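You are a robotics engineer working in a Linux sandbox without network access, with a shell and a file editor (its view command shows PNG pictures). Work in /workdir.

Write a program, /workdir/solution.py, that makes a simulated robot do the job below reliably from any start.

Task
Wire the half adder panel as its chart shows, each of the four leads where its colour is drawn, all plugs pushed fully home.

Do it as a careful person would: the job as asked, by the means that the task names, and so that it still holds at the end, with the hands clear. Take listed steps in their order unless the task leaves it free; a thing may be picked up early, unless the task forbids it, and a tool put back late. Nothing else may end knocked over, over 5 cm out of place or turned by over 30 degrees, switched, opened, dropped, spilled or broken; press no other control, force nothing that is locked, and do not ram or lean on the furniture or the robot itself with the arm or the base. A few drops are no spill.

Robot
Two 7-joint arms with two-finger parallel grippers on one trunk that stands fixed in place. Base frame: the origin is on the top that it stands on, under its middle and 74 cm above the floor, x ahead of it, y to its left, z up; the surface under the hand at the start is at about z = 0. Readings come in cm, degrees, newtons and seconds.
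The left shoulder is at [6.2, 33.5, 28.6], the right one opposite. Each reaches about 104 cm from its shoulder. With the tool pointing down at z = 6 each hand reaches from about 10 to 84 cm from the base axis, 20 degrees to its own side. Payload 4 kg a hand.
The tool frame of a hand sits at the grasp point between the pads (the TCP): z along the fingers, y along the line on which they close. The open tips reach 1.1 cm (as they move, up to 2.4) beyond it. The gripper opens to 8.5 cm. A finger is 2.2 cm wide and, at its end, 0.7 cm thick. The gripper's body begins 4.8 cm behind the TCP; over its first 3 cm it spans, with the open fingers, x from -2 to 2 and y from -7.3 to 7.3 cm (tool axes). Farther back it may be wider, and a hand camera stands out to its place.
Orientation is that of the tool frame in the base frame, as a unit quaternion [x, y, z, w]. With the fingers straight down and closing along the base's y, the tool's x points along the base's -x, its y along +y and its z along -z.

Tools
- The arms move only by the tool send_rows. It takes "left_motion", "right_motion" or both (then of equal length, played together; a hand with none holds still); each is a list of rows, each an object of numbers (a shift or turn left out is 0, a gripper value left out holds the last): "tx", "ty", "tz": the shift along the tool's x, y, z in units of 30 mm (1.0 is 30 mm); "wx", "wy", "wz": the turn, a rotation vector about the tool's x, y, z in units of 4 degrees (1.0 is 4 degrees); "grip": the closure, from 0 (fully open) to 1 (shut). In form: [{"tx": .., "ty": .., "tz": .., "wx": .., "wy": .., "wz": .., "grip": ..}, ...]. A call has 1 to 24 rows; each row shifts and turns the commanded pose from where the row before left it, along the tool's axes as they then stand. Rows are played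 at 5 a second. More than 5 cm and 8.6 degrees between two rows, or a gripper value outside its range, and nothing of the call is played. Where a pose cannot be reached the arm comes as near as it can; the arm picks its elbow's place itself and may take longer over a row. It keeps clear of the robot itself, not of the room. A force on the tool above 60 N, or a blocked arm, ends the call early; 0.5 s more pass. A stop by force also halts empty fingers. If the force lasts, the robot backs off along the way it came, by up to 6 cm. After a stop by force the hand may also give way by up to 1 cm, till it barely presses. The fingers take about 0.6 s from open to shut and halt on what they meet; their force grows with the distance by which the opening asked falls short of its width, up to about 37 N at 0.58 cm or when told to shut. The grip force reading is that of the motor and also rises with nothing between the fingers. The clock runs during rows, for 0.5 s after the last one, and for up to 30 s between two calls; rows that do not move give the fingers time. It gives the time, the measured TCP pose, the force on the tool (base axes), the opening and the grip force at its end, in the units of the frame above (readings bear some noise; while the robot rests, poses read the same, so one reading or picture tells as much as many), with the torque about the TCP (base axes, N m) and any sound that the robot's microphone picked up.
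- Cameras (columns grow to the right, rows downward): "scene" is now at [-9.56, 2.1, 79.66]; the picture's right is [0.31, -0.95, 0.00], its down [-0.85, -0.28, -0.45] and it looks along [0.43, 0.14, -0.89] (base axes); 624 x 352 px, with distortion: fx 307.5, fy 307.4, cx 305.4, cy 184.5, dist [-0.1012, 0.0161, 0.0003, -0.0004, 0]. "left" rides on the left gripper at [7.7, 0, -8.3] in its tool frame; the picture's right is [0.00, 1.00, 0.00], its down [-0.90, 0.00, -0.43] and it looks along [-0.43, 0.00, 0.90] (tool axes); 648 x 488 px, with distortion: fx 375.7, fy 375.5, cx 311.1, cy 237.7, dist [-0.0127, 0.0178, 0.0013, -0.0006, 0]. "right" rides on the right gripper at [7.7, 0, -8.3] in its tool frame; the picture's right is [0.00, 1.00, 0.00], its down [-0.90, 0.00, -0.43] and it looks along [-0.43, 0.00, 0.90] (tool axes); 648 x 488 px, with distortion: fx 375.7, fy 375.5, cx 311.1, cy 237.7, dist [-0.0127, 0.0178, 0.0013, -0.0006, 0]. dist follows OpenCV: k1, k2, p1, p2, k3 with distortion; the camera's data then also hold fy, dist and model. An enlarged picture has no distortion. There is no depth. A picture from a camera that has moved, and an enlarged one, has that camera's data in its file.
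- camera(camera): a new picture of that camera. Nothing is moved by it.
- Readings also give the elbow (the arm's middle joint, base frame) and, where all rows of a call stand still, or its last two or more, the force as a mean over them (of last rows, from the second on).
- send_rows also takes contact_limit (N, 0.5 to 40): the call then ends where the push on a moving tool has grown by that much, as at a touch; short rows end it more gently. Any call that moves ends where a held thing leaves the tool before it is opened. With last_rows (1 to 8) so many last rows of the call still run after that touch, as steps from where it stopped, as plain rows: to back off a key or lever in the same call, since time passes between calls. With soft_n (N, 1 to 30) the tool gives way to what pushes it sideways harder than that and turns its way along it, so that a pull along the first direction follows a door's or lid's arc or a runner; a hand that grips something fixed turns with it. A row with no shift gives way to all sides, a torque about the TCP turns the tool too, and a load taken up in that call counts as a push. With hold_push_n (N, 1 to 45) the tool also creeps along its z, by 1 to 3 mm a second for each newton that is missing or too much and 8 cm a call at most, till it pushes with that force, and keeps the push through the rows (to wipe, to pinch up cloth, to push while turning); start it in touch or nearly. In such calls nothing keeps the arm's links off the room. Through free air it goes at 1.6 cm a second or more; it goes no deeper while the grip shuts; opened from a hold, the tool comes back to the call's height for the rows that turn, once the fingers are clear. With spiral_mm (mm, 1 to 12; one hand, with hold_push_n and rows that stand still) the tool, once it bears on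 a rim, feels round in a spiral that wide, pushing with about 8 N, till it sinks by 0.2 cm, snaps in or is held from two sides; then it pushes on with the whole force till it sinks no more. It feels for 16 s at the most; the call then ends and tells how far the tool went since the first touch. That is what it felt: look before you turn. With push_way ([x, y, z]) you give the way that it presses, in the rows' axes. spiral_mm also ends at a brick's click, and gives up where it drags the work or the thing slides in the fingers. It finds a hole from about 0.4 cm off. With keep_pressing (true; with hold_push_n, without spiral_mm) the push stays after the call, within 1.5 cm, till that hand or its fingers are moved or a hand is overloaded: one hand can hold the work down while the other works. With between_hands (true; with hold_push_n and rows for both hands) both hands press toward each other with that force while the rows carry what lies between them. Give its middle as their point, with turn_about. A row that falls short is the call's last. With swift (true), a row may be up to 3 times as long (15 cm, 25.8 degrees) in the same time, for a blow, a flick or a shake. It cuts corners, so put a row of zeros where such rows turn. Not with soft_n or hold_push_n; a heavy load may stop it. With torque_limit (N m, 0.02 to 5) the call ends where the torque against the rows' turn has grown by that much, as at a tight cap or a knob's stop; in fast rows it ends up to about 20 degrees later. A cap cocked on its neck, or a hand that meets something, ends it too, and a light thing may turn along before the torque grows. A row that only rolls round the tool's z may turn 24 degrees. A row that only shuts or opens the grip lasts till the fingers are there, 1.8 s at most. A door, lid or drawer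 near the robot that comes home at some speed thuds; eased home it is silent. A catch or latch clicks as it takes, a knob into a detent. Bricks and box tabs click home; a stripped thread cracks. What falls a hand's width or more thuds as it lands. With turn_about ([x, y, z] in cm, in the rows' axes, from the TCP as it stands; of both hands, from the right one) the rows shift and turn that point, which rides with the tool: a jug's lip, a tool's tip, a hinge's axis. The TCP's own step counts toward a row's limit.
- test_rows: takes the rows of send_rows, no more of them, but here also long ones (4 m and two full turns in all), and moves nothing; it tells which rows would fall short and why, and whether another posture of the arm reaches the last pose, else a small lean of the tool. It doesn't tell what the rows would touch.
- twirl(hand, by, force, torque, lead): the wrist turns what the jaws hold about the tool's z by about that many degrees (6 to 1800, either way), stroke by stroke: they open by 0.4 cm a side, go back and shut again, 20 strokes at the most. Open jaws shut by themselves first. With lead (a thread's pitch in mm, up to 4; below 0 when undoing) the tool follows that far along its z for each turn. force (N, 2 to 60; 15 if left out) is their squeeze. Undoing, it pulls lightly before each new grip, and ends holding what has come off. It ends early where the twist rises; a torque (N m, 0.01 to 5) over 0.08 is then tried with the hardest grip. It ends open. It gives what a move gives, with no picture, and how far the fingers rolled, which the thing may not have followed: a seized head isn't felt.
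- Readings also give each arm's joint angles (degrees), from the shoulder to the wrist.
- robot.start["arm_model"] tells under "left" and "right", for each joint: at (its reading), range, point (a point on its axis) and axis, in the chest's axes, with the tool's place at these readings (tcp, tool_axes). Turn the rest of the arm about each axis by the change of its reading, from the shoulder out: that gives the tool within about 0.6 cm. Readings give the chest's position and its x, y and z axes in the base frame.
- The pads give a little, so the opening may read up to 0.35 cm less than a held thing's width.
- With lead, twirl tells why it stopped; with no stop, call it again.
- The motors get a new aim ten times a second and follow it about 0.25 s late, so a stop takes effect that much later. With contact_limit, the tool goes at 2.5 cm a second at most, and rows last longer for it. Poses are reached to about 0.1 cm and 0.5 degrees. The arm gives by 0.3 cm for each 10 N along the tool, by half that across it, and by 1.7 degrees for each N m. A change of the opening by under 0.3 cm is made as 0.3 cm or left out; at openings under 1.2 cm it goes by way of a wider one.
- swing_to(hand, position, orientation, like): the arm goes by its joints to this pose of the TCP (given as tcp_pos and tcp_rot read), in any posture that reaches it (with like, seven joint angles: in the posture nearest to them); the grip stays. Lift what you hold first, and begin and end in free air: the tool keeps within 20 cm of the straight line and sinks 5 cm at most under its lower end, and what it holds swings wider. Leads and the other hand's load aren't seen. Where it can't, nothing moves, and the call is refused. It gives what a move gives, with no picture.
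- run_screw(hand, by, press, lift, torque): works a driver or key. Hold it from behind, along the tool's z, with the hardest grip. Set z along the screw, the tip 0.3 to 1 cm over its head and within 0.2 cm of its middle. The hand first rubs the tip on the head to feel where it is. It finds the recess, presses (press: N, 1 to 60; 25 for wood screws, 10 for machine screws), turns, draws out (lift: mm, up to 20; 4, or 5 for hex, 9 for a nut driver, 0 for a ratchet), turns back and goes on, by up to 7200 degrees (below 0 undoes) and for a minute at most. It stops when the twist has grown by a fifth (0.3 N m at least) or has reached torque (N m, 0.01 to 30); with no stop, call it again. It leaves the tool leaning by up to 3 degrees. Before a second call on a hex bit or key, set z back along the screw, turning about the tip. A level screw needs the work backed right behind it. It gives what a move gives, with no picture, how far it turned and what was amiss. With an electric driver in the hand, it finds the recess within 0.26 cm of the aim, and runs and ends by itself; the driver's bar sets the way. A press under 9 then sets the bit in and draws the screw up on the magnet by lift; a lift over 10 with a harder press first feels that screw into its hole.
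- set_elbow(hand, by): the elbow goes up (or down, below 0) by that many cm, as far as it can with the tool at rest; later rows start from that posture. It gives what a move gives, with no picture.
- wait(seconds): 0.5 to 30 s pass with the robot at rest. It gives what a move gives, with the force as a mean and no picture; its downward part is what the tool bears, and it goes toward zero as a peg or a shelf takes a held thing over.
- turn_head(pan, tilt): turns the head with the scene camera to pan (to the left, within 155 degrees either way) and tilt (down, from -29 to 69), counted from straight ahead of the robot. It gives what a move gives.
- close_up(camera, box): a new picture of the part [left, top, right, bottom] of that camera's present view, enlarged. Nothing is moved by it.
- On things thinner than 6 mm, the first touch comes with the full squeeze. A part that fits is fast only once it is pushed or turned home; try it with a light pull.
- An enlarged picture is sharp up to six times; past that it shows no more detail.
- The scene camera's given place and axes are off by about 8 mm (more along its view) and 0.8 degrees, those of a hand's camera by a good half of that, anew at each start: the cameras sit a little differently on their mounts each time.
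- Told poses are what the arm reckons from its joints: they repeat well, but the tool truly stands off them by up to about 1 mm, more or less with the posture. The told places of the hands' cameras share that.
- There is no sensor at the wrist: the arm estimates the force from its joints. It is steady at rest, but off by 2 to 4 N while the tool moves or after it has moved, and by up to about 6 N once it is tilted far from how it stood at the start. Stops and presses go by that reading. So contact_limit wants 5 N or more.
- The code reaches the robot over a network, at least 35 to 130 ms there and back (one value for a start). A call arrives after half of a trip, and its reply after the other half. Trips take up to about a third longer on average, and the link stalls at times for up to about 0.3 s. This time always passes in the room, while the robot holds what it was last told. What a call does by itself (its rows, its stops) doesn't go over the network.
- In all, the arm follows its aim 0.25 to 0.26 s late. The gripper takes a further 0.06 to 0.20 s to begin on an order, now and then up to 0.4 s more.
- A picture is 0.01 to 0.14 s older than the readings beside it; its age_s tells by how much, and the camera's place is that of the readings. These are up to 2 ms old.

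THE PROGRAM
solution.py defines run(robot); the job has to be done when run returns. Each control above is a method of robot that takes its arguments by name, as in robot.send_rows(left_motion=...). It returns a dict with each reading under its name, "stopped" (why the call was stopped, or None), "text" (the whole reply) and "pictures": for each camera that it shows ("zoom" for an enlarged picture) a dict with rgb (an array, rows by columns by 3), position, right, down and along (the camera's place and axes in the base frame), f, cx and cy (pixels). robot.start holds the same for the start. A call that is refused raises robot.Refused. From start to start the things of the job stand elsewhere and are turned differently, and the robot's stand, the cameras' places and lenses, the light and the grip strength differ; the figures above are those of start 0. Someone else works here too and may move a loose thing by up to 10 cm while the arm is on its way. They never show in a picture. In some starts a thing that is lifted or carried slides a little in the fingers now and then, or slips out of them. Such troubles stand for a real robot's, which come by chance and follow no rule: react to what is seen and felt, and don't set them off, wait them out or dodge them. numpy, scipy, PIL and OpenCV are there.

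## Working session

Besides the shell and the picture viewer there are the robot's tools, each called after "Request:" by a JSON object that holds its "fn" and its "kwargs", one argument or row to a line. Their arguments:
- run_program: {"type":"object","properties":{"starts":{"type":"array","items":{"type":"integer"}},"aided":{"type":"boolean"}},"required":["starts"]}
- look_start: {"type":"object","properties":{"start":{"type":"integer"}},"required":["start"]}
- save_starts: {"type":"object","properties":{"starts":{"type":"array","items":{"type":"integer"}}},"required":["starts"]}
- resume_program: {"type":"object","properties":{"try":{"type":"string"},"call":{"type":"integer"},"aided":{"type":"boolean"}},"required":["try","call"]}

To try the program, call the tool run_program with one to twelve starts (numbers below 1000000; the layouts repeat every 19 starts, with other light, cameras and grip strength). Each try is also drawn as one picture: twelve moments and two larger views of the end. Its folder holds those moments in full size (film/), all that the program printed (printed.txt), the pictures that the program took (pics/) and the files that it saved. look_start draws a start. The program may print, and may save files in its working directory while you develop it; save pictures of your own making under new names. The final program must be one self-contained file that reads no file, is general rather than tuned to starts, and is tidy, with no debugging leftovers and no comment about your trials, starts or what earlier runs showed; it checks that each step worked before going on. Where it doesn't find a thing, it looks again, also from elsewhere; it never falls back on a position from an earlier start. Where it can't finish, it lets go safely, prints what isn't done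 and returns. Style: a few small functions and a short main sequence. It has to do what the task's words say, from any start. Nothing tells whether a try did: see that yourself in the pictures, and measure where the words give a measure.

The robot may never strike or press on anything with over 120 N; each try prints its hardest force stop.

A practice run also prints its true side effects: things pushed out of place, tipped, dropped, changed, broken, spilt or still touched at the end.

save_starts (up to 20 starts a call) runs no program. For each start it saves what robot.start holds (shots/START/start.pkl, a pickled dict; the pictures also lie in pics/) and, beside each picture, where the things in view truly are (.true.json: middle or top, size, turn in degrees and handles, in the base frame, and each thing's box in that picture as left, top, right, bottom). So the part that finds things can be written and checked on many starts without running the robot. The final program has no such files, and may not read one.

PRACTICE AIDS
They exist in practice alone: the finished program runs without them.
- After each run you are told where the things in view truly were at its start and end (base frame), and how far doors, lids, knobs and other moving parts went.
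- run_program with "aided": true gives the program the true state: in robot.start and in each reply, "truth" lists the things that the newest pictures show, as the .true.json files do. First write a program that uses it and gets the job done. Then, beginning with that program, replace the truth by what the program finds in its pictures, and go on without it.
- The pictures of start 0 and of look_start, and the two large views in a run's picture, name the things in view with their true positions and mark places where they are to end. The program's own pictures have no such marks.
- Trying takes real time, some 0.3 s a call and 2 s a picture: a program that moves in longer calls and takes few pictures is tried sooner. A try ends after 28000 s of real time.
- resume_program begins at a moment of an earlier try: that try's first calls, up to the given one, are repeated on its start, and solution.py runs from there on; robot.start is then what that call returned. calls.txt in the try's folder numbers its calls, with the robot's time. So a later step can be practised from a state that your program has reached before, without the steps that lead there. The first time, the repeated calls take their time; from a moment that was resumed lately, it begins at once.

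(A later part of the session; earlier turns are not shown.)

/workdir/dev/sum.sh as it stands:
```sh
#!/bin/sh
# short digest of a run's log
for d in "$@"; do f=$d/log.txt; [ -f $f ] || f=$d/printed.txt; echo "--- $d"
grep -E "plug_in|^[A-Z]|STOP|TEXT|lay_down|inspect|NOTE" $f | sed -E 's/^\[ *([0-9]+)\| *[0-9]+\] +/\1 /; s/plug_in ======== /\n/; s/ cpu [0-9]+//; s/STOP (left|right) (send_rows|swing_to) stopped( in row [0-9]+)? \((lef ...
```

Request:
{"fn": "run_program", "kwargs": {
  "starts": [17,21,46,44,48,49,50,52,53,54,55,56],
  "aided": true
}}

```text
start 17: the program ran to its end; ended at 1375 s after 868 calls; force stops 0; side effects: none; picture: runs/041_start17/film.png
truly, at the start (base frame, cm): red patch lead middle [25.7, 8.2, 4.6]; red banana plug middle [16.4, 8.3, 0.6], turned -80.0 degrees; red banana plug middle [17.1, 4.4, 0.6], turned -80.0 degrees; yellow patch lead middle [30.5, 30.5, 0.3]; yellow banana plug middle [19.8, 28.8, 0.6], turned -70.0 degrees; yellow banana plug middle [21.1, 25.0, 0.6], turned -70.0 degrees; blue patch lead middle [25.8, 36.0, 0.3]; blue banana plug middle [15.0, 36.8, 0.6], turned -84.0 degrees; blue banana plug middle [15.4, 32.8, 0.6], turned -84.0 degrees; green patch lead middle [43.6, -9.0, 0.3]; green banana plug middle [33.3, -12.7, 0.6], turned -60.0 degrees; green banana plug middle [35.3, -16.2, 0.6], turned -60.0 degrees; half adder chart middle [62.5, 12.2, 13.3], turned -92.0 degrees; iron core middle [43.5, -29.0, 3.5], turned -85.0 degrees; thumb nut middle [35.5, -33.0, 0.8], turned 90.0 degrees; blue coil middle [27.0, -30.4, 2.3], turned -95.0 degrees
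truly, at the end (base frame, cm): red patch lead middle [33.5, 12.1, 6.6]; red banana plug middle [37.9, 8.8, 4.5], turned -150.0 degrees; red banana plug middle [37.9, 17.2, 4.5], turned -91.0 degrees; yellow patch lead middle [28.5, 14.9, 6.5]; yellow banana plug middle [30.3, 8.8, 4.5], turned -74.0 degrees; yellow banana plug middle [34.7, 17.2, 4.5], turned 89.0 degrees; blue patch lead middle [27.7, 11.5, 6.8]; blue banana plug middle [30.3, 17.2, 4.5], turned -105.0 degrees; blue banana plug middle [34.7, 8.8, 4.5], turned -14.0 degrees; green patch lead middle [32.1, 13.3, 8.8]; green banana plug middle [27.1, 8.8, 4.5], turned -14.0 degrees; green banana plug middle [27.1, 17.2, 4.5], turned 136.0 degrees
All eight plugs are home.

start 21: the program ran to its end; ended at 2196 s after 1267 calls; force stops 0; side effects: none; picture: runs/041_start21/film.png
truly, at the start (base frame, cm): red patch lead middle [44.4, 9.0, 0.3]; red banana plug middle [34.5, 10.3, 0.6], turned -93.0 degrees; red banana plug middle [34.3, 6.3, 0.6], turned -93.0 degrees; yellow patch lead middle [26.8, 34.8, 3.0]; yellow banana plug middle [18.2, 39.9, 0.6], turned -113.0 degrees; yellow banana plug middle [16.6, 36.2, 0.6], turned -113.0 degrees; blue patch lead middle [34.9, 44.0, 0.3]; blue banana plug middle [27.1, 51.5, 0.6], turned -123.0 degrees; blue banana plug middle [24.9, 48.2, 0.6], turned -123.0 degrees; green patch lead middle [31.2, 2.7, 0.3]; green banana plug middle [20.2, 2.8, 0.6], turned -75.0 degrees; green banana plug middle [21.2, -1.1, 0.6], turned -75.0 degrees; iron core middle [43.5, -14.0, 3.5], turned -85.0 degrees; blue coil middle [27.0, -15.4, 2.3], turned -95.0 degrees; thumb nut middle [35.5, -18.0, 0.8], turned 90.0 degrees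; half adder chart middle [60.2, 26.2, 13.3], turned -92.0 degrees
truly, at the end (base frame, cm): red patch lead middle [41.9, 30.8, 9.8]; red banana plug middle [37.9, 32.2, 4.5], turned -14.0 degrees; red banana plug middle [37.9, 23.8, 4.5], turned 15.0 degrees; yellow patch lead middle [33.3, 27.4, 6.6]; yellow banana plug middle [30.3, 23.8, 4.5], turned -67.0 degrees; yellow banana plug middle [34.7, 32.2, 4.5], turned 0.0 degrees; blue patch lead middle [28.2, 29.4, 6.2]; blue banana plug middle [30.3, 32.2, 4.5], turned -104.0 degrees; blue banana plug middle [34.7, 23.8, 4.5], turned -14.0 degrees; green patch lead middle [31.9, 28.8, 6.7]; green banana plug middle [27.1, 23.8, 4.5], turned -30.0 degrees; green banana plug middle [27.1, 32.2, 4.5], turned 59.0 degrees
A lower: the plug does not go home
B upper: the fingers did not close on a plug in the socket
All eight plugs are home.

start 46: the program ran to its end; ended at 1584 s after 926 calls; force stops 0; side effects: none; picture: runs/041_start46/film.png
truly, at the start (base frame, cm): red patch lead middle [18.6, -8.5, 0.3]; red banana plug middle [9.0, -3.4, 0.6], turned -108.0 degrees; red banana plug middle [7.7, -7.2, 0.6], turned -108.0 degrees; yellow patch lead middle [37.3, 24.5, 0.3]; yellow banana plug middle [28.6, 30.2, 0.6], turned -121.0 degrees; yellow banana plug middle [26.5, 26.7, 0.6], turned -121.0 degrees; blue patch lead middle [35.7, 34.4, 0.3]; blue banana plug middle [26.3, 39.9, 0.6], turned -110.0 degrees; blue banana plug middle [24.9, 36.1, 0.6], turned -110.0 degrees; green patch lead middle [30.5, -20.0, 0.3]; green banana plug middle [22.1, -13.8, 0.6], turned -123.0 degrees; green banana plug middle [19.9, -17.1, 0.6], turned -123.0 degrees; half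 adder chart middle [52.5, 0.4, 13.3], turned -89.0 degrees; iron core middle [33.5, -29.0, 3.5], turned -85.0 degrees
truly, at the end (base frame, cm): red patch lead middle [29.2, 11.5, 5.4]; red banana plug middle [27.9, 17.2, 4.5], turned -91.0 degrees; red banana plug middle [27.9, 8.8, 4.5], turned -105.0 degrees; yellow patch lead middle [27.3, 10.5, 9.3]; yellow banana plug middle [20.3, 8.8, 4.5], turned -150.0 degrees; yellow banana plug middle [24.7, 17.2, 4.5], turned -92.0 degrees; blue patch lead middle [26.5, 16.4, 8.7]; blue banana plug middle [20.3, 17.2, 4.5], turned -124.0 degrees; blue banana plug middle [24.7, 8.8, 4.5], turned -16.0 degrees; green patch lead middle [20.0, 15.3, 6.7]; green banana plug middle [17.1, 17.2, 4.5], turned 44.0 degrees; green banana plug middle [17.1, 8.8, 4.5], turned -104.0 degrees
All eight plugs are home.

start 44: the program ran to its end; ended at 1535 s after 915 calls; force stops 0; side effects: none; picture: runs/041_start44/film.png
truly, at the start (base frame, cm): red patch lead middle [41.3, -5.4, 0.3]; red banana plug middle [32.5, -3.3, 0.6], turned -87.0 degrees; red banana plug middle [32.7, -7.3, 0.6], turned -87.0 degrees; yellow patch lead middle [25.8, 20.8, 2.0]; yellow banana plug middle [15.7, 18.6, 0.6], turned -66.0 degrees; yellow banana plug middle [17.3, 15.0, 0.6], turned -66.0 degrees; blue patch lead middle [27.4, 27.1, 0.3]; blue banana plug middle [16.6, 28.2, 0.6], turned -85.0 degrees; blue banana plug middle [16.9, 24.2, 0.6], turned -85.0 degrees; green patch lead middle [32.4, -10.3, 0.3]; green banana plug middle [23.0, -4.4, 0.6], turned -104.0 degrees; green banana plug middle [22.0, -8.3, 0.6], turned -104.0 degrees; half adder chart middle [55.5, 14.6, 13.3], turned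 -91.0 degrees; iron core middle [43.5, -29.0, 3.5], turned -85.0 degrees
truly, at the end (base frame, cm): red patch lead middle [39.3, 8.9, 6.5]; red banana plug middle [37.9, 17.2, 4.5], turned 133.0 degrees; red banana plug middle [37.9, 8.8, 4.5], turned -105.0 degrees; yellow patch lead middle [37.5, 12.3, 6.9]; yellow banana plug middle [34.7, 17.2, 4.5], turned -90.0 degrees; yellow banana plug middle [30.3, 8.8, 4.5], turned -16.0 degrees; blue patch lead middle [36.0, 9.9, 7.5]; blue banana plug middle [30.3, 17.2, 4.5], turned 149.0 degrees; blue banana plug middle [34.7, 8.8, 4.5], turned -106.0 degrees; green patch lead middle [32.7, 13.4, 8.9]; green banana plug middle [27.1, 8.8, 4.5], turned -105.0 degrees; green banana plug middle [27.1, 17.2, 4.5], turned -45.0 degrees
All eight plugs are home.

start 48: the program ran to its end; ended at 1451 s after 862 calls; force stops 0; side effects: none; picture: runs/041_start48/film.png
truly, at the start (base frame, cm): red patch lead middle [30.2, -3.0, 0.3]; red banana plug middle [19.3, -2.4, 0.6], turned -80.0 degrees; red banana plug middle [20.0, -6.3, 0.6], turned -80.0 degrees; yellow patch lead middle [30.8, 26.7, 0.3]; yellow banana plug middle [20.1, 28.6, 0.6], turned -89.0 degrees; yellow banana plug middle [20.1, 24.6, 0.6], turned -89.0 degrees; blue patch lead middle [40.3, 29.7, 0.4]; blue banana plug middle [29.5, 31.9, 0.6], turned -88.0 degrees; blue banana plug middle [29.7, 26.8, 0.6], turned -87.0 degrees; green patch lead middle [26.8, -11.0, 0.3]; green banana plug middle [16.0, -9.7, 0.6], turned -86.0 degrees; green banana plug middle [16.2, -13.7, 0.6], turned -86.0 degrees; half adder chart middle [59.2, 3.3, 13.3], turned -88.0 degrees; iron core middle [43.5, -29.0, 3.5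], turned -85.0 degrees; blue coil middle [27.0, -30.4, 2.3], turned -95.0 degrees; thumb nut middle [35.5, -33.0, 0.8], turned 90.0 degrees
truly, at the end (base frame, cm): red patch lead middle [37.1, 9.5, 6.4]; red banana plug middle [37.9, 17.2, 4.5], turned 90.0 degrees; red banana plug middle [37.9, 8.8, 4.5], turned -120.0 degrees; yellow patch lead middle [29.3, 17.1, 6.2]; yellow banana plug middle [30.3, 8.8, 4.5], turned -43.0 degrees; yellow banana plug middle [34.7, 17.2, 4.5], turned -92.0 degrees; blue patch lead middle [29.7, 14.7, 6.0]; blue banana plug middle [34.7, 8.8, 4.5], turned -14.0 degrees; blue banana plug middle [30.3, 17.2, 4.5], turned -15.0 degrees; green patch lead middle [32.3, 13.6, 6.2]; green banana plug middle [27.1, 8.8, 4.5], turned -14.0 degrees; green banana plug middle [27.1, 17.2, 4.5], turned 44.0 degrees
All eight plugs are home.

start 49: the program ran to its end; ended at 1418 s after 892 calls; force stops 0; side effects: none; picture: runs/041_start49/film.png
truly, at the start (base frame, cm): red patch lead middle [25.4, -0.3, 0.3]; red banana plug middle [15.4, 3.3, 0.6], turned -68.0 degrees; red banana plug middle [16.9, -0.4, 0.6], turned -68.0 degrees; yellow patch lead middle [30.4, 24.5, 0.3]; yellow banana plug middle [21.1, 28.7, 0.6], turned -117.0 degrees; yellow banana plug middle [19.3, 25.1, 0.6], turned -117.0 degrees; blue patch lead middle [33.0, 33.9, 0.3]; blue banana plug middle [23.2, 38.6, 0.6], turned -105.0 degrees; blue banana plug middle [22.2, 34.7, 0.6], turned -105.0 degrees; green patch lead middle [42.3, -13.4, 0.3]; green banana plug middle [32.0, -16.0, 0.6], turned -59.0 degrees; green banana plug middle [34.1, -19.4, 0.6], turned -59.0 degrees; half adder chart middle [57.9,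 9.9, 13.3], turned -92.0 degrees; iron core middle [43.5, -29.0, 3.5], turned -85.0 degrees; thumb nut middle [35.5, -33.0, 0.8], turned 90.0 degrees; blue coil middle [27.0, -30.4, 2.3], turned -95.0 degrees
truly, at the end (base frame, cm): red patch lead middle [33.0, 11.8, 6.9]; red banana plug middle [37.9, 8.8, 4.5], turned -150.0 degrees; red banana plug middle [37.9, 17.2, 4.5], turned -92.0 degrees; yellow patch lead middle [32.3, 17.3, 6.6]; yellow banana plug middle [30.3, 8.8, 4.5], turned -151.0 degrees; yellow banana plug middle [34.7, 17.2, 4.5], turned -89.0 degrees; blue patch lead middle [37.9, 16.3, 8.8]; blue banana plug middle [30.3, 17.2, 4.5], turned -45.0 degrees; blue banana plug middle [34.7, 8.8, 4.5], turned -105.0 degrees; green patch lead middle [30.8, 14.6, 7.1]; green banana plug middle [27.1, 17.2, 4.5], turned -180.0 degrees; green banana plug middle [27.1, 8.8, 4.5], turned -15.0 degrees
AND lower: the green plug is not where it was seen
All eight plugs are home.

start 50: the program ran to its end; ended at 1611 s after 930 calls; force stops 0; side effects: none; picture: runs/041_start50/film.png
truly, at the start (base frame, cm): red patch lead middle [32.1, -9.5, 0.3]; red banana plug middle [23.6, -2.7, 0.6], turned -118.0 degrees; red banana plug middle [21.7, -6.2, 0.6], turned -118.0 degrees; yellow patch lead middle [45.7, 29.4, 0.3]; yellow banana plug middle [34.9, 28.8, 0.6], turned -76.0 degrees; yellow banana plug middle [35.7, 24.9, 0.6], turned -76.0 degrees; blue patch lead middle [22.1, 22.5, 0.3]; blue banana plug middle [13.0, 23.5, 0.6], turned -112.0 degrees; blue banana plug middle [11.5, 19.8, 0.6], turned -112.0 degrees; green patch lead middle [41.7, -21.7, 0.3]; green banana plug middle [32.7, -16.7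, 0.6], turned -120.0 degrees; green banana plug middle [30.7, -20.2, 0.6], turned -120.0 degrees; half adder chart middle [61.7, 14.5, 13.3], turned -91.0 degrees; iron core middle [43.5, -29.0, 3.5], turned -85.0 degrees; blue coil middle [27.0, -30.4, 2.3], turned -95.0 degrees; thumb nut middle [35.5, -33.0, 0.8], turned 90.0 degrees
truly, at the end (base frame, cm): red patch lead middle [40.1, 15.6, 4.8]; red banana plug middle [37.9, 17.2, 4.5], turned -89.0 degrees; red banana plug middle [37.9, 8.8, 4.5], turned -106.0 degrees; yellow patch lead middle [34.6, 16.3, 7.8]; yellow banana plug middle [34.7, 17.2, 4.5], turned -14.0 degrees; yellow banana plug middle [30.3, 8.8, 4.5], turned 77.0 degrees; blue patch lead middle [36.7, 17.4, 8.6]; blue banana plug middle [30.3, 17.2, 4.5], turned -90.0 degrees; blue banana plug middle [34.7, 8.8, 4.5], turned -44.0 degrees; green patch lead middle [33.0, 11.5, 8.9]; green banana plug middle [27.1, 8.8, 4.5], turned -105.0 degrees; green banana plug middle [27.1, 17.2, 4.5], turned -45.0 degrees
All eight plugs are home.

start 52: the program ran to its end; ended at 1307 s after 777 calls; force stops 0; side effects: none; picture: runs/041_start52/film.png
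truly, at the start (base frame, cm): red patch lead middle [25.7, -2.4, 0.3]; red banana plug middle [17.4, 5.0, 0.6], turned -110.0 degrees; red banana plug middle [16.0, 1.3, 0.6], turned -110.0 degrees; yellow patch lead middle [29.8, 29.9, 0.3]; yellow banana plug middle [18.9, 29.3, 0.6], turned -76.0 degrees; yellow banana plug middle [19.9, 25.4, 0.6], turned -76.0 degrees; blue patch lead middle [36.9, 37.6, 0.3]; blue banana plug middle [26.0, 38.8, 0.6], turned -86.0 degrees; blue banana plug middle [26.3, 34.8, 0.6], turned -86.0 degrees; green patch lead middle [33.0, -13.4, 0.3]; green banana plug middle [23.2, -8.7, 0.6], turned -105.0 degrees; green banana plug middle [22.1, -12.5, 0.6], turned -105.0 degrees; half adder chart middle [59.8, 12.3, 13.3], turned -92.0 degrees; iron core middle [43.5, -29.0, 3.5], turned -85.0 degrees; blue coil middle [27.0, -30.4, 2.3], turned -95.0 degrees; thumb nut middle [35.5, -33.0, 0.8], turned 90.0 degrees
truly, at the end (base frame, cm): red patch lead middle [40.1, 8.6, 9.1]; red banana plug middle [37.9, 17.2, 4.5], turned 135.0 degrees; red banana plug middle [37.9, 8.8, 4.5], turned -120.0 degrees; yellow patch lead middle [28.1, 14.3, 6.0]; yellow banana plug middle [30.3, 8.8, 4.5], turned -121.0 degrees; yellow banana plug middle [34.7, 17.2, 4.5], turned -14.0 degrees; blue patch lead middle [27.5, 12.6, 6.6]; blue banana plug middle [30.3, 17.2, 4.5], turned -105.0 degrees; blue banana plug middle [34.7, 8.8, 4.5], turned -14.0 degrees; green patch lead middle [26.0, 11.9, 6.1]; green banana plug middle [27.1, 17.2, 4.5], turned -90.0 degrees; green banana plug middle [27.1, 8.8, 4.5], turned -16.0 degrees
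All eight plugs are home.

start 53: the program ran to its end; ended at 1521 s after 907 calls; force stops 0; side effects: none; picture: runs/041_start53/film.png
truly, at the start (base frame, cm): red patch lead middle [30.9, 2.3, 0.3]; red banana plug middle [20.8, 6.3, 0.6], turned -101.0 degrees; red banana plug middle [20.0, 2.3, 0.6], turned -101.0 degrees; yellow patch lead middle [46.9, 38.0, 0.3]; yellow banana plug middle [37.8, 40.6, 0.6], turned -90.0 degrees; yellow banana plug middle [37.8, 36.6, 0.6], turned -90.0 degrees; blue patch lead middle [30.4, 41.9, 0.3]; blue banana plug middle [19.7, 39.9, 0.6], turned -69.0 degrees; blue banana plug middle [21.1, 36.2, 0.6], turned -69.0 degrees; green patch lead middle [39.2, -2.8, 0.3]; green banana plug middle [28.3, -2.7, 0.6], turned -80.0 degrees; green banana plug middle [29.0, -6.7, 0.6], turned -80.0 degrees; half adder chart middle [60.7, 23.0, 13.3], turned -90.0 degrees; iron core middle [43.5, -19.0, 3.5], turned -85.0 degrees; blue coil middle [27.0, -20.4, 2.3], turned -95.0 degrees; thumb nut middle [35.5, -23.0, 0.8], turned 90.0 degrees
truly, at the end (base frame, cm): red patch lead middle [38.8, 22.1, 5.8]; red banana plug middle [37.9, 27.2, 4.5], turned -90.0 degrees; red banana plug middle [37.9, 18.8, 4.5], turned -90.0 degrees; yellow patch lead middle [31.1, 21.5, 9.3]; yellow banana plug middle [30.3, 18.8, 4.5], turned -74.0 degrees; yellow banana plug middle [34.7, 27.2, 4.5], turned -4.0 degrees; blue patch lead middle [34.3, 27.1, 7.3]; blue banana plug middle [34.7, 18.8, 4.5], turned -15.0 degrees; blue banana plug middle [30.3, 27.2, 4.5], turned 174.0 degrees; green patch lead middle [32.0, 23.8, 7.6]; green banana plug middle [27.1, 27.2, 4.5], turned 180.0 degrees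; green banana plug middle [27.1, 18.8, 4.5], turned -75.0 degrees
All eight plugs are home.

start 54: the program ran to its end; ended at 1323 s after 754 calls; force stops 0; side effects: none; picture: runs/041_start54/film.png
truly, at the start (base frame, cm): red patch lead middle [27.7, -11.3, 0.3]; red banana plug middle [19.1, -4.6, 0.6], turned -116.0 degrees; red banana plug middle [17.3, -7.9, 0.6], turned -118.0 degrees; yellow patch lead middle [32.7, 29.3, 0.3]; yellow banana plug middle [22.0, 27.6, 0.6], turned -71.0 degrees; yellow banana plug middle [23.3, 23.9, 0.6], turned -71.0 degrees; blue patch lead middle [24.9, 34.9, 0.3]; blue banana plug middle [14.1, 36.0, 0.6], turned -85.0 degrees; blue banana plug middle [14.5, 32.0, 0.6], turned -85.0 degrees; green patch lead middle [23.2, -2.1, 0.3]; green banana plug middle [13.0, 1.9, 0.6], turned -101.0 degrees; green banana plug middle [12.3, -2.0, 0.6], turned -100.0 degrees; half adder chart middle [55.0, 11.8, 13.3], turned -91.0 degrees; iron core middle [43.5, -29.0, 3.5], turned -85.0 degrees; blue coil middle [27.0, -30.4, 2.3], turned -95.0 degrees; thumb nut middle [35.5, -33.0, 0.8], turned 90.0 degrees
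truly, at the end (base frame, cm): red patch lead middle [43.2, 14.1, 8.8]; red banana plug middle [37.9, 8.8, 4.5], turned -105.0 degrees; red banana plug middle [37.9, 17.2, 4.5], turned -1.0 degrees; yellow patch lead middle [28.8, 12.9, 6.0]; yellow banana plug middle [34.7, 17.2, 4.5], turned -28.0 degrees; yellow banana plug middle [30.3, 8.8, 4.5], turned -60.0 degrees; blue patch lead middle [37.1, 16.8, 9.6]; blue banana plug middle [30.3, 17.2, 4.5], turned -74.0 degrees; blue banana plug middle [34.7, 8.8, 4.5], turned -15.0 degrees; green patch lead middle [32.7, 12.8, 8.1]; green banana plug middle [27.1, 8.8, 4.5], turned -105.0 degrees; green banana plug middle [27.1, 17.2, 4.5], turned -46.0 degrees
All eight plugs are home.

start 55: the program ran to its end; ended at 1600 s after 993 calls; force stops 0; side effects: none; picture: runs/041_start55/film.png
truly, at the start (base frame, cm): red patch lead middle [25.7, 8.2, 4.6]; red banana plug middle [16.4, 8.4, 0.6], turned -80.0 degrees; red banana plug middle [17.1, 4.4, 0.6], turned -80.0 degrees; yellow patch lead middle [30.5, 30.5, 0.3]; yellow banana plug middle [19.8, 28.8, 0.6], turned -70.0 degrees; yellow banana plug middle [21.1, 25.0, 0.6], turned -70.0 degrees; blue patch lead middle [25.8, 36.0, 0.3]; blue banana plug middle [14.9, 36.8, 0.6], turned -84.0 degrees; blue banana plug middle [15.4, 32.8, 0.6], turned -84.0 degrees; green patch lead middle [43.6, -9.0, 0.3]; green banana plug middle [33.3, -12.7, 0.6], turned -60.0 degrees; green banana plug middle [35.3, -16.1, 0.6], turned -60.0 degrees; half adder chart middle [62.5, 12.2, 13.3], turned -92.0 degrees; iron core middle [43.5, -29.0, 3.5], turned -85.0 degrees; thumb nut middle [35.5, -33.0, 0.8], turned 90.0 degrees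; blue coil middle [27.0, -30.4, 2.3], turned -95.0 degrees
truly, at the end (base frame, cm): red patch lead middle [35.9, 9.4, 6.4]; red banana plug middle [37.9, 8.8, 4.5], turned -91.0 degrees; red banana plug middle [37.9, 17.2, 4.5], turned -89.0 degrees; yellow patch lead middle [28.4, 16.6, 6.4]; yellow banana plug middle [30.3, 8.8, 4.5], turned -44.0 degrees; yellow banana plug middle [34.7, 17.2, 4.5], turned 1.0 degrees; blue patch lead middle [33.9, 15.4, 14.0]; blue banana plug middle [30.3, 17.2, 4.5], turned -30.0 degrees; blue banana plug middle [34.7, 8.8, 4.5], turned -14.0 degrees; green patch lead middle [32.3, 13.2, 7.4]; green banana plug middle [27.1, 8.8, 4.5], turned -14.0 degrees; green banana plug middle [27.1, 17.2, 4.5], turned 15.0 degrees
solution.py:1563: RuntimeWarning: All-NaN slice encountered
  log(' rises', 'v%03d' % DEV['n'], '\n', R[:, 0].reshape(-1, 8), '\n  lev', np.nanmedian([levelled(x) for x in R[:, 0].reshape(-1, 8)], 0).round(3), '\n  true', R[-8:, 1]); log('NOTE undone', r, 'true', np.round(R[-8:, 1], 1))
XOR upper: the fingers did not close on the plug alone
XOR upper: the fingers did not close on a plug in the socket
All eight plugs are home.

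start 56: the program crashed; ended at 4001 s after 2301 calls; force stops 0; side effects: ha yellow lead a is still touched; ha yellow lead is still touched; ha green lead is still touched; picture: runs/041_start56/film.png
truly, at the start (base frame, cm): red patch lead middle [19.2, 17.8, 0.3]; red banana plug middle [11.4, 25.6, 0.6], turned -119.0 degrees; red banana plug middle [9.5, 22.1, 0.6], turned -119.0 degrees; yellow patch lead middle [39.9, 47.4, 2.3]; yellow banana plug middle [29.8, 50.3, 0.6], turned -84.0 degrees; yellow banana plug middle [30.2, 46.3, 0.6], turned -84.0 degrees; blue patch lead middle [28.2, 50.6, 0.3]; green patch lead middle [30.8, 0.2, 0.3]; green banana plug middle [20.7, 4.2, 0.6], turned -102.0 degrees; green banana plug middle [19.9, 0.3, 0.6], turned -102.0 degrees; half adder chart middle [53.1, 36.8, 13.3], turned -82.0 degrees; iron core middle [38.5, -9.0, 3.5], turned -85.0 degrees; thumb nut middle [30.5, -13.0, 0.8], turned 90.0 degrees; blue coil middle [22.0, -10.4, 2.3], turned -95.0 degrees; transformer leaflet middle [57.9, -27.0, 13.3], turned -90.0 degrees; clamp bar middle [42.5, -27.0, 0.6], turned -88.0 degrees
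truly, at the end (base frame, cm): red patch lead middle [36.6, 32.3, 5.5]; red banana plug middle [32.9, 37.2, 4.5], turned 171.0 degrees; red banana plug middle [32.9, 28.8, 4.5], turned -21.0 degrees; yellow patch lead middle [28.6, 32.6, 7.6]; yellow banana plug middle [29.7, 37.4, 5.0], turned -59.0 degrees; yellow banana plug middle [25.3, 28.8, 4.5], turned -70.0 degrees; blue patch lead middle [23.0, 31.1, 6.0]; blue banana plug middle [29.7, 28.8, 4.5], turned -16.0 degrees; blue banana plug middle [25.3, 37.2, 4.5], turned 103.0 degrees; green patch lead middle [28.7, 35.2, 7.0]; green banana plug middle [22.1, 28.8, 4.6], turned -41.0 degrees; green banana plug middle [27.1, 45.1, 1.2], turned -129.0 degrees; half adder chart middle [53.1, 36.8, 13.3], turned -82.0 degrees
B upper: the plug does not go home
B upper: the fingers did not close on a plug in the socket
B lower: the plug does not go home
solution.py:1563: RuntimeWarning: All-NaN slice encountered
  log(' rises', 'v%03d' % DEV['n'], '\n', R[:, 0].reshape(-1, 8), '\n  lev', np.nanmedian([levelled(x) for x in R[:, 0].reshape(-1, 8)], 0).round(3), '\n  true', R[-8:, 1]); log('NOTE undone', r, 'true', np.round(R[-8:, 1], 1))
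B lower: the fingers did not get round the plug
A lower: the fingers did not close on a plug in the socket
A lower: the right arm has no clear way
time cap
```

```bash
cd /workdir; dev/sum.sh runs/041_start{56,21,55}
```

```text
--- runs/041_start56
72 reach|
red 4|177 STOP touch|196 snap|212 rise 0.02 (0.0)|
red 0|301 sweep|333 snap|350 rise 0.03 (0.0)|
yellow 1|385 reach|424 lay_down |530 hoist|612 snap|622 rise 0.01 (0.0)|
blue 5|737 snap|749 rise -0.00 (0.0)|
blue 2|773 ref|829 ref|852 sweep|937 draw_out|961 sweep|997 STOP touch|1043 draw_out|B upper: the plug does not go home|1047 lay_down |1080 STOP touch|
blue 2|1203 rise 0.70 (0.7)|1234 rise 0.71 (0.7)|1237 draw_out|1290 rise nan (nan)|B upper: the fingers did not close on a plug in the socket|1301 STOP touch|
blue 2|1386 lay_down |1524 snap|1541 rise 0.04 (0.0)|
yellow 6|1621 lay_down |1788 rise 0.39 (0.4)|1795 snap|1812 rise 0.03 (0.0)|
green 7|1889 hoist|1952 sweep|1995 snap|2011 rise 0.02 (0.0)|
green 3|2101 sweep|2106 reach|2109 reach|2146 rise 0.46 (0.5)|2172 rise 0.44 (0.5)|2175 draw_out|2195 sweep|2200 reach|2202 reach|2273 rise 0.58 (0.6)|2299 rise 0.60 (0.6)|2302 draw_out|B lower: the plug does not go home|2306 lay_down |
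green 3|2461 rise 0.63 (0.6)|2488 rise 0.64 (0.6)|2491 draw_out|2543 rise nan (1.3)|2568 rise nan (nan)|2577 inspect|2585 undone [1, 3] true [0.  0.2 0.  nan 0.  0.  0.  0. ]|
yellow 1|2585 take_seated 1|2628 rise 0.02 (0.1)|
green 3|2645 thud|2723 STOP touch|B lower: the fingers did not get round the plug|
green 3|2765 take_seated 7|2803 draw_out|2805 pop|2808 hoist|2872 sweep|2903 snap|2918 rise -0.00 (0.0)|3026 STOP touch|3032 lay_down |3066 pop|3127 lay_down |3266 snap|3282 rise 0.02 (0.0)|3291 inspect|3306 undone [4, 1] true [ 0. nan  0.  0.  0.  0.  0.  0.]|
red 4|3306 take_seated 4|3344 rise 0.01 (0.0)|
yellow 1|3439 sweep|3452 STOP touch|3486 rise 0.44 (0.5)|3512 rise 0.47 (0.5)|3515 draw_out|3533 sweep|3580 rise nan (1.3)|A lower: the fingers did not close on a plug in the socket|
yellow 1|3673 lay_down |3700 pop|3805 sweep|3830 draw_out|A lower: the right arm has no clear way|3834 lay_down |
yellow 1|3954 sweep|
--- runs/041_start21

red 4|219 snap|234 rise 0.02 (0.0)|
red 0|341 snap|358 rise 0.02 (0.0)|
yellow 1|494 rise 0.41 (0.4)|519 rise 0.43 (0.4)|522 draw_out|617 rise 0.65 (0.6)|644 rise 0.62 (0.6)|647 draw_out|A lower: the plug does not go home|652 lay_down |
yellow 1|796 snap|811 rise 0.02 (0.0)|
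blue 5|937 snap|949 rise -0.00 (0.0)|
blue 2|1079 rise 0.54 (0.6)|1106 rise 0.54 (0.5)|1110 draw_out|1114 ref|1134 sweep|1183 rise nan (nan)|B upper: the fingers did not close on a plug in the socket|
blue 2|1304 lay_down |1425 sweep|1484 snap|1501 rise 0.00 (0.0)|
yellow 6|1586 lay_down |1692 lay_down |1834 snap|1850 rise -0.01 (0.0)|
green 7|2008 snap|2020 rise 0.01 (0.0)|
green 3|2114 sweep|2147 snap|2165 rise 0.03 (0.0)|2173 inspect|2183 undone [] true [0. 0. 0. 0. 0. 0. 0. 0.]|All eight plugs are home.|
--- runs/041_start55

red 4|204 snap|218 rise 0.02 (0.0)|
red 0|293 pop|319 snap|333 rise 0.00 (0.0)|341 inspect|354 undone [4, 1, 5, 2, 6, 7, 3] true [ 0. nan nan nan nan nan nan nan]|
red 4|XOR upper: the fingers did not close on the plug alone|
red 4|564 sweep|569 STOP touch|609 rise nan (-0.1)|611 STOP the held thing left the tool|XOR upper: the fingers did not close on a plug in the socket|
red 4|759 snap|773 rise 0.00 (0.0)|
yellow 1|902 snap|914 rise -0.04 (0.0)|
blue 5|991 hoist|1047 snap|1059 rise -0.04 (0.0)|
blue 2|1189 snap|1200 rise -0.08 (0.0)|
yellow 6|1312 snap|1324 rise -0.07 (0.0)|
green 7|1427 snap|1438 rise -0.05 (0.0)|
green 3|1526 sweep|1559 snap|1570 rise -0.07 (0.0)|1578 inspect|1586 undone [] true [0. 0. 0. 0. 0. 0. 0. 0.]|All eight plugs are home.|
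```

```bash
cd /workdir; dev/sum.sh runs/041_start{17,46,44,48,49,50,52,53,54} | sed -E 's/[0-9]+ snap\|//g; s/([0-9]+ ref\|)+/R|/g'
```

```text
--- runs/041_start17

red 4|210 rise -0.02 (0.0)|
red 0|327 rise -0.01 (0.0)|
yellow 1|465 sweep|471 STOP touch|474 STOP touch|477 STOP touch|504 rise nan (0.0)|524 rise nan (0.0)|
blue 5|647 hoist|719 rise -0.01 (0.0)|
blue 2|815 sweep|858 rise 0.00 (0.0)|
yellow 6|951 sweep|995 rise -0.02 (0.0)|
green 7|1106 rise -0.01 (0.0)|
green 3|1207 sweep|1213 STOP touch|1216 STOP touch|1217 STOP touch|1218 STOP touch|1219 STOP touch|1220 STOP touch|1227 STOP touch|1237 STOP touch|1247 STOP touch|1256 STOP touch|1266 STOP touch|1275 STOP touch|1278 draw_out|1304 sweep|1345 rise 0.01 (0.0)|1354 inspect|1362 undone [] true [0. 0. 0. 0. 0. 0. 0. 0.]|All eight plugs are home.|
--- runs/041_start46

red 4|166 hoist|232 rise 0.01 (0.0)|
red 0|325 sweep|371 rise 0.01 (0.0)|
yellow 1|498 sweep|502 STOP touch|543 rise 0.02 (0.0)|
blue 5|633 hoist|680 sweep|687 STOP touch|721 rise 0.23 (0.2)|742 rise 0.20 (0.2)|744 draw_out|746 pop|763 sweep|786 STOP touch|815 rise -0.01 (0.0)|
blue 2|912 sweep|957 rise -0.01 (0.0)|
yellow 6|1042 sweep|1085 rise 0.00 (0.0)|
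green 7|1156 lay_down |1244 hoist|1300 sweep|1342 rise 0.01 (0.0)|
green 3|1440 sweep|1443 STOP touch|1484 rise 0.03 (0.0)|1491 inspect|1510 undone [2] true [0. 0. 0. 0. 0. 0. 0. 0.]|
blue 2|1510 take_seated 2|1550 rise 0.28 (0.0)|1559 inspect|1571 undone [] true [0. 0. 0. 0. 0. 0. 0. 0.]|All eight plugs are home.|
--- runs/041_start44

red 4|161 lay_down |173 STOP touch|249 hoist|317 rise -0.01 (0.0)|
red 0|442 rise 0.00 (0.0)|
yellow 1|558 sweep|562 STOP touch|604 rise 0.01 (0.0)|
blue 5|694 sweep|738 rise 0.00 (0.0)|
blue 2|772 take_seated 5|792 draw_out|795 pop|797 hoist|827 sweep|871 rise 0.01 (0.0)|949 lay_down |1076 rise 0.00 (0.0)|
yellow 6|1187 sweep|1232 rise 0.01 (0.0)|
green 7|1327 sweep|1370 rise -0.00 (0.0)|
green 3|1456 sweep|1501 rise -0.01 (0.0)|1510 inspect|1523 undone [] true [0. 0. 0. 0. 0. 0. 0. 0.]|All eight plugs are home.|
--- runs/041_start48

red 4|210 rise -0.01 (0.0)|
red 0|283 lay_down |424 rise -0.03 (0.0)|
yellow 1|514 sweep|518 STOP touch|559 rise -0.00 (0.0)|
blue 5|694 hoist|772 rise -0.02 (0.0)|
blue 2|887 sweep|930 rise -0.02 (0.0)|
yellow 6|1025 sweep|1067 rise -0.00 (0.0)|
green 7|1184 rise -0.01 (0.0)|
green 3|1276 sweep|1318 rise 0.01 (0.0)|1327 inspect|1335 undone [6] true [0. 0. 0. 0. 0. 0. 0. 0.]|
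yellow 6|1335 take_seated 6|1370 rise -0.03 (0.0)|1379 inspect|1387 undone [1] true [0. 0. 0. 0. 0. 0. 0. 0.]|
yellow 1|1387 take_seated 1|1423 rise 0.00 (0.0)|1432 inspect|1440 undone [] true [0. 0. 0. 0. 0. 0. 0. 0.]|All eight plugs are home.|
--- runs/041_start49

red 4|209 rise -0.02 (0.0)|
red 0|324 rise 0.02 (0.0)|
yellow 1|441 sweep|445 STOP touch|487 rise 0.00 (0.0)|
blue 5|617 sweep|621 STOP touch|662 rise -0.02 (0.0)|
blue 2|750 sweep|774 STOP touch|785 STOP touch|797 STOP touch|808 STOP touch|819 STOP touch|830 STOP touch|833 draw_out|889 rise 0.46 (0.4)|913 rise 0.03 (0.0)|
yellow 6|1006 sweep|1050 rise -0.01 (0.0)|
green 7|AND lower: the green plug is not where it was seen|
green 7|1251 rise 0.01 (0.0)|
green 3|1345 sweep|1388 rise 0.05 (0.0)|1397 inspect|1405 undone [] true [0. 0. 0. 0. 0. 0. 0. 0.]|All eight plugs are home.|
--- runs/041_start50

red 4|214 rise 0.01 (0.0)|
red 0|247 take_seated 4|269 draw_out|270 pop|273 hoist|299 sweep|344 rise 0.02 (0.0)|437 sweep|483 rise 0.01 (0.0)|
yellow 1|650 rise -0.01 (0.0)|
blue 5|799 rise -0.03 (0.0)|
blue 2|904 sweep|949 rise -0.05 (0.0)|
yellow 6|1014 lay_down |1136 sweep|1181 rise 0.01 (0.0)|
green 7|1254 lay_down |1382 sweep|1426 rise 0.02 (0.0)|
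green 3|1531 sweep|1535 STOP touch|1578 rise 0.01 (0.0)|1586 inspect|1600 undone [] true [0. 0. 0. 0. 0. 0. 0. 0.]|All eight plugs are home.|
--- runs/041_start52

red 4|207 rise 0.02 (0.0)|
red 0|273 lay_down |402 rise 0.00 (0.0)|
yellow 1|535 rise -0.01 (0.0)|
blue 5|607 hoist|684 rise 0.01 (0.0)|
blue 2|813 rise -0.01 (0.0)|
yellow 6|939 rise 0.01 (0.0)|
green 7|1083 rise 0.03 (0.0)|
green 3|1164 sweep|1186 STOP touch|1196 STOP touch|1226 rise 0.04 (0.0)|1234 inspect|1242 undone [6] true [0. 0. 0. 0. 0. 0. 0. 0.]|
yellow 6|1242 take_seated 6|1278 rise 0.01 (0.0)|1287 inspect|1295 undone [] true [0. 0. 0. 0. 0. 0. 0. 0.]|All eight plugs are home.|
--- runs/041_start53

red 4|204 rise -0.02 (0.0)|
red 0|276 lay_down |394 sweep|438 rise -0.04 (0.0)|
yellow 1|530 lay_down |624 hoist|698 rise -0.03 (0.0)|
blue 5|797 sweep|837 rise -0.04 (0.0)|
blue 2|908 lay_down |1018 STOP touch|1028 STOP touch|1039 STOP touch|1049 STOP touch|1078 rise -0.02 (0.0)|
yellow 6|1177 sweep|1223 rise -0.01 (0.0)|
green 7|1317 sweep|1362 rise -0.05 (0.0)|
green 3|1489 rise -0.04 (0.0)|1498 inspect|1509 undone [] true [0. 0. 0. 0. 0. 0. 0. 0.]|All eight plugs are home.|
--- runs/041_start54

red 4|160 STOP touch|219 rise 0.03 (0.0)|
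red 0|343 rise 0.00 (0.0)|
yellow 1|460 hoist|534 rise 0.00 (0.0)|
blue 5|618 hoist|696 rise -0.01 (0.0)|
blue 2|844 rise -0.03 (0.0)|
yellow 6|950 sweep|996 rise 0.02 (0.0)|
green 7|1092 sweep|1138 rise -0.01 (0.0)|
green 3|1229 sweep|1233 STOP touch|1253 STOP touch|1286 rise 0.02 (0.0)|1296 inspect|1309 undone [] true [0. 0. 0. 0. 0. 0. 0. 0.]|All eight plugs are home.|
```

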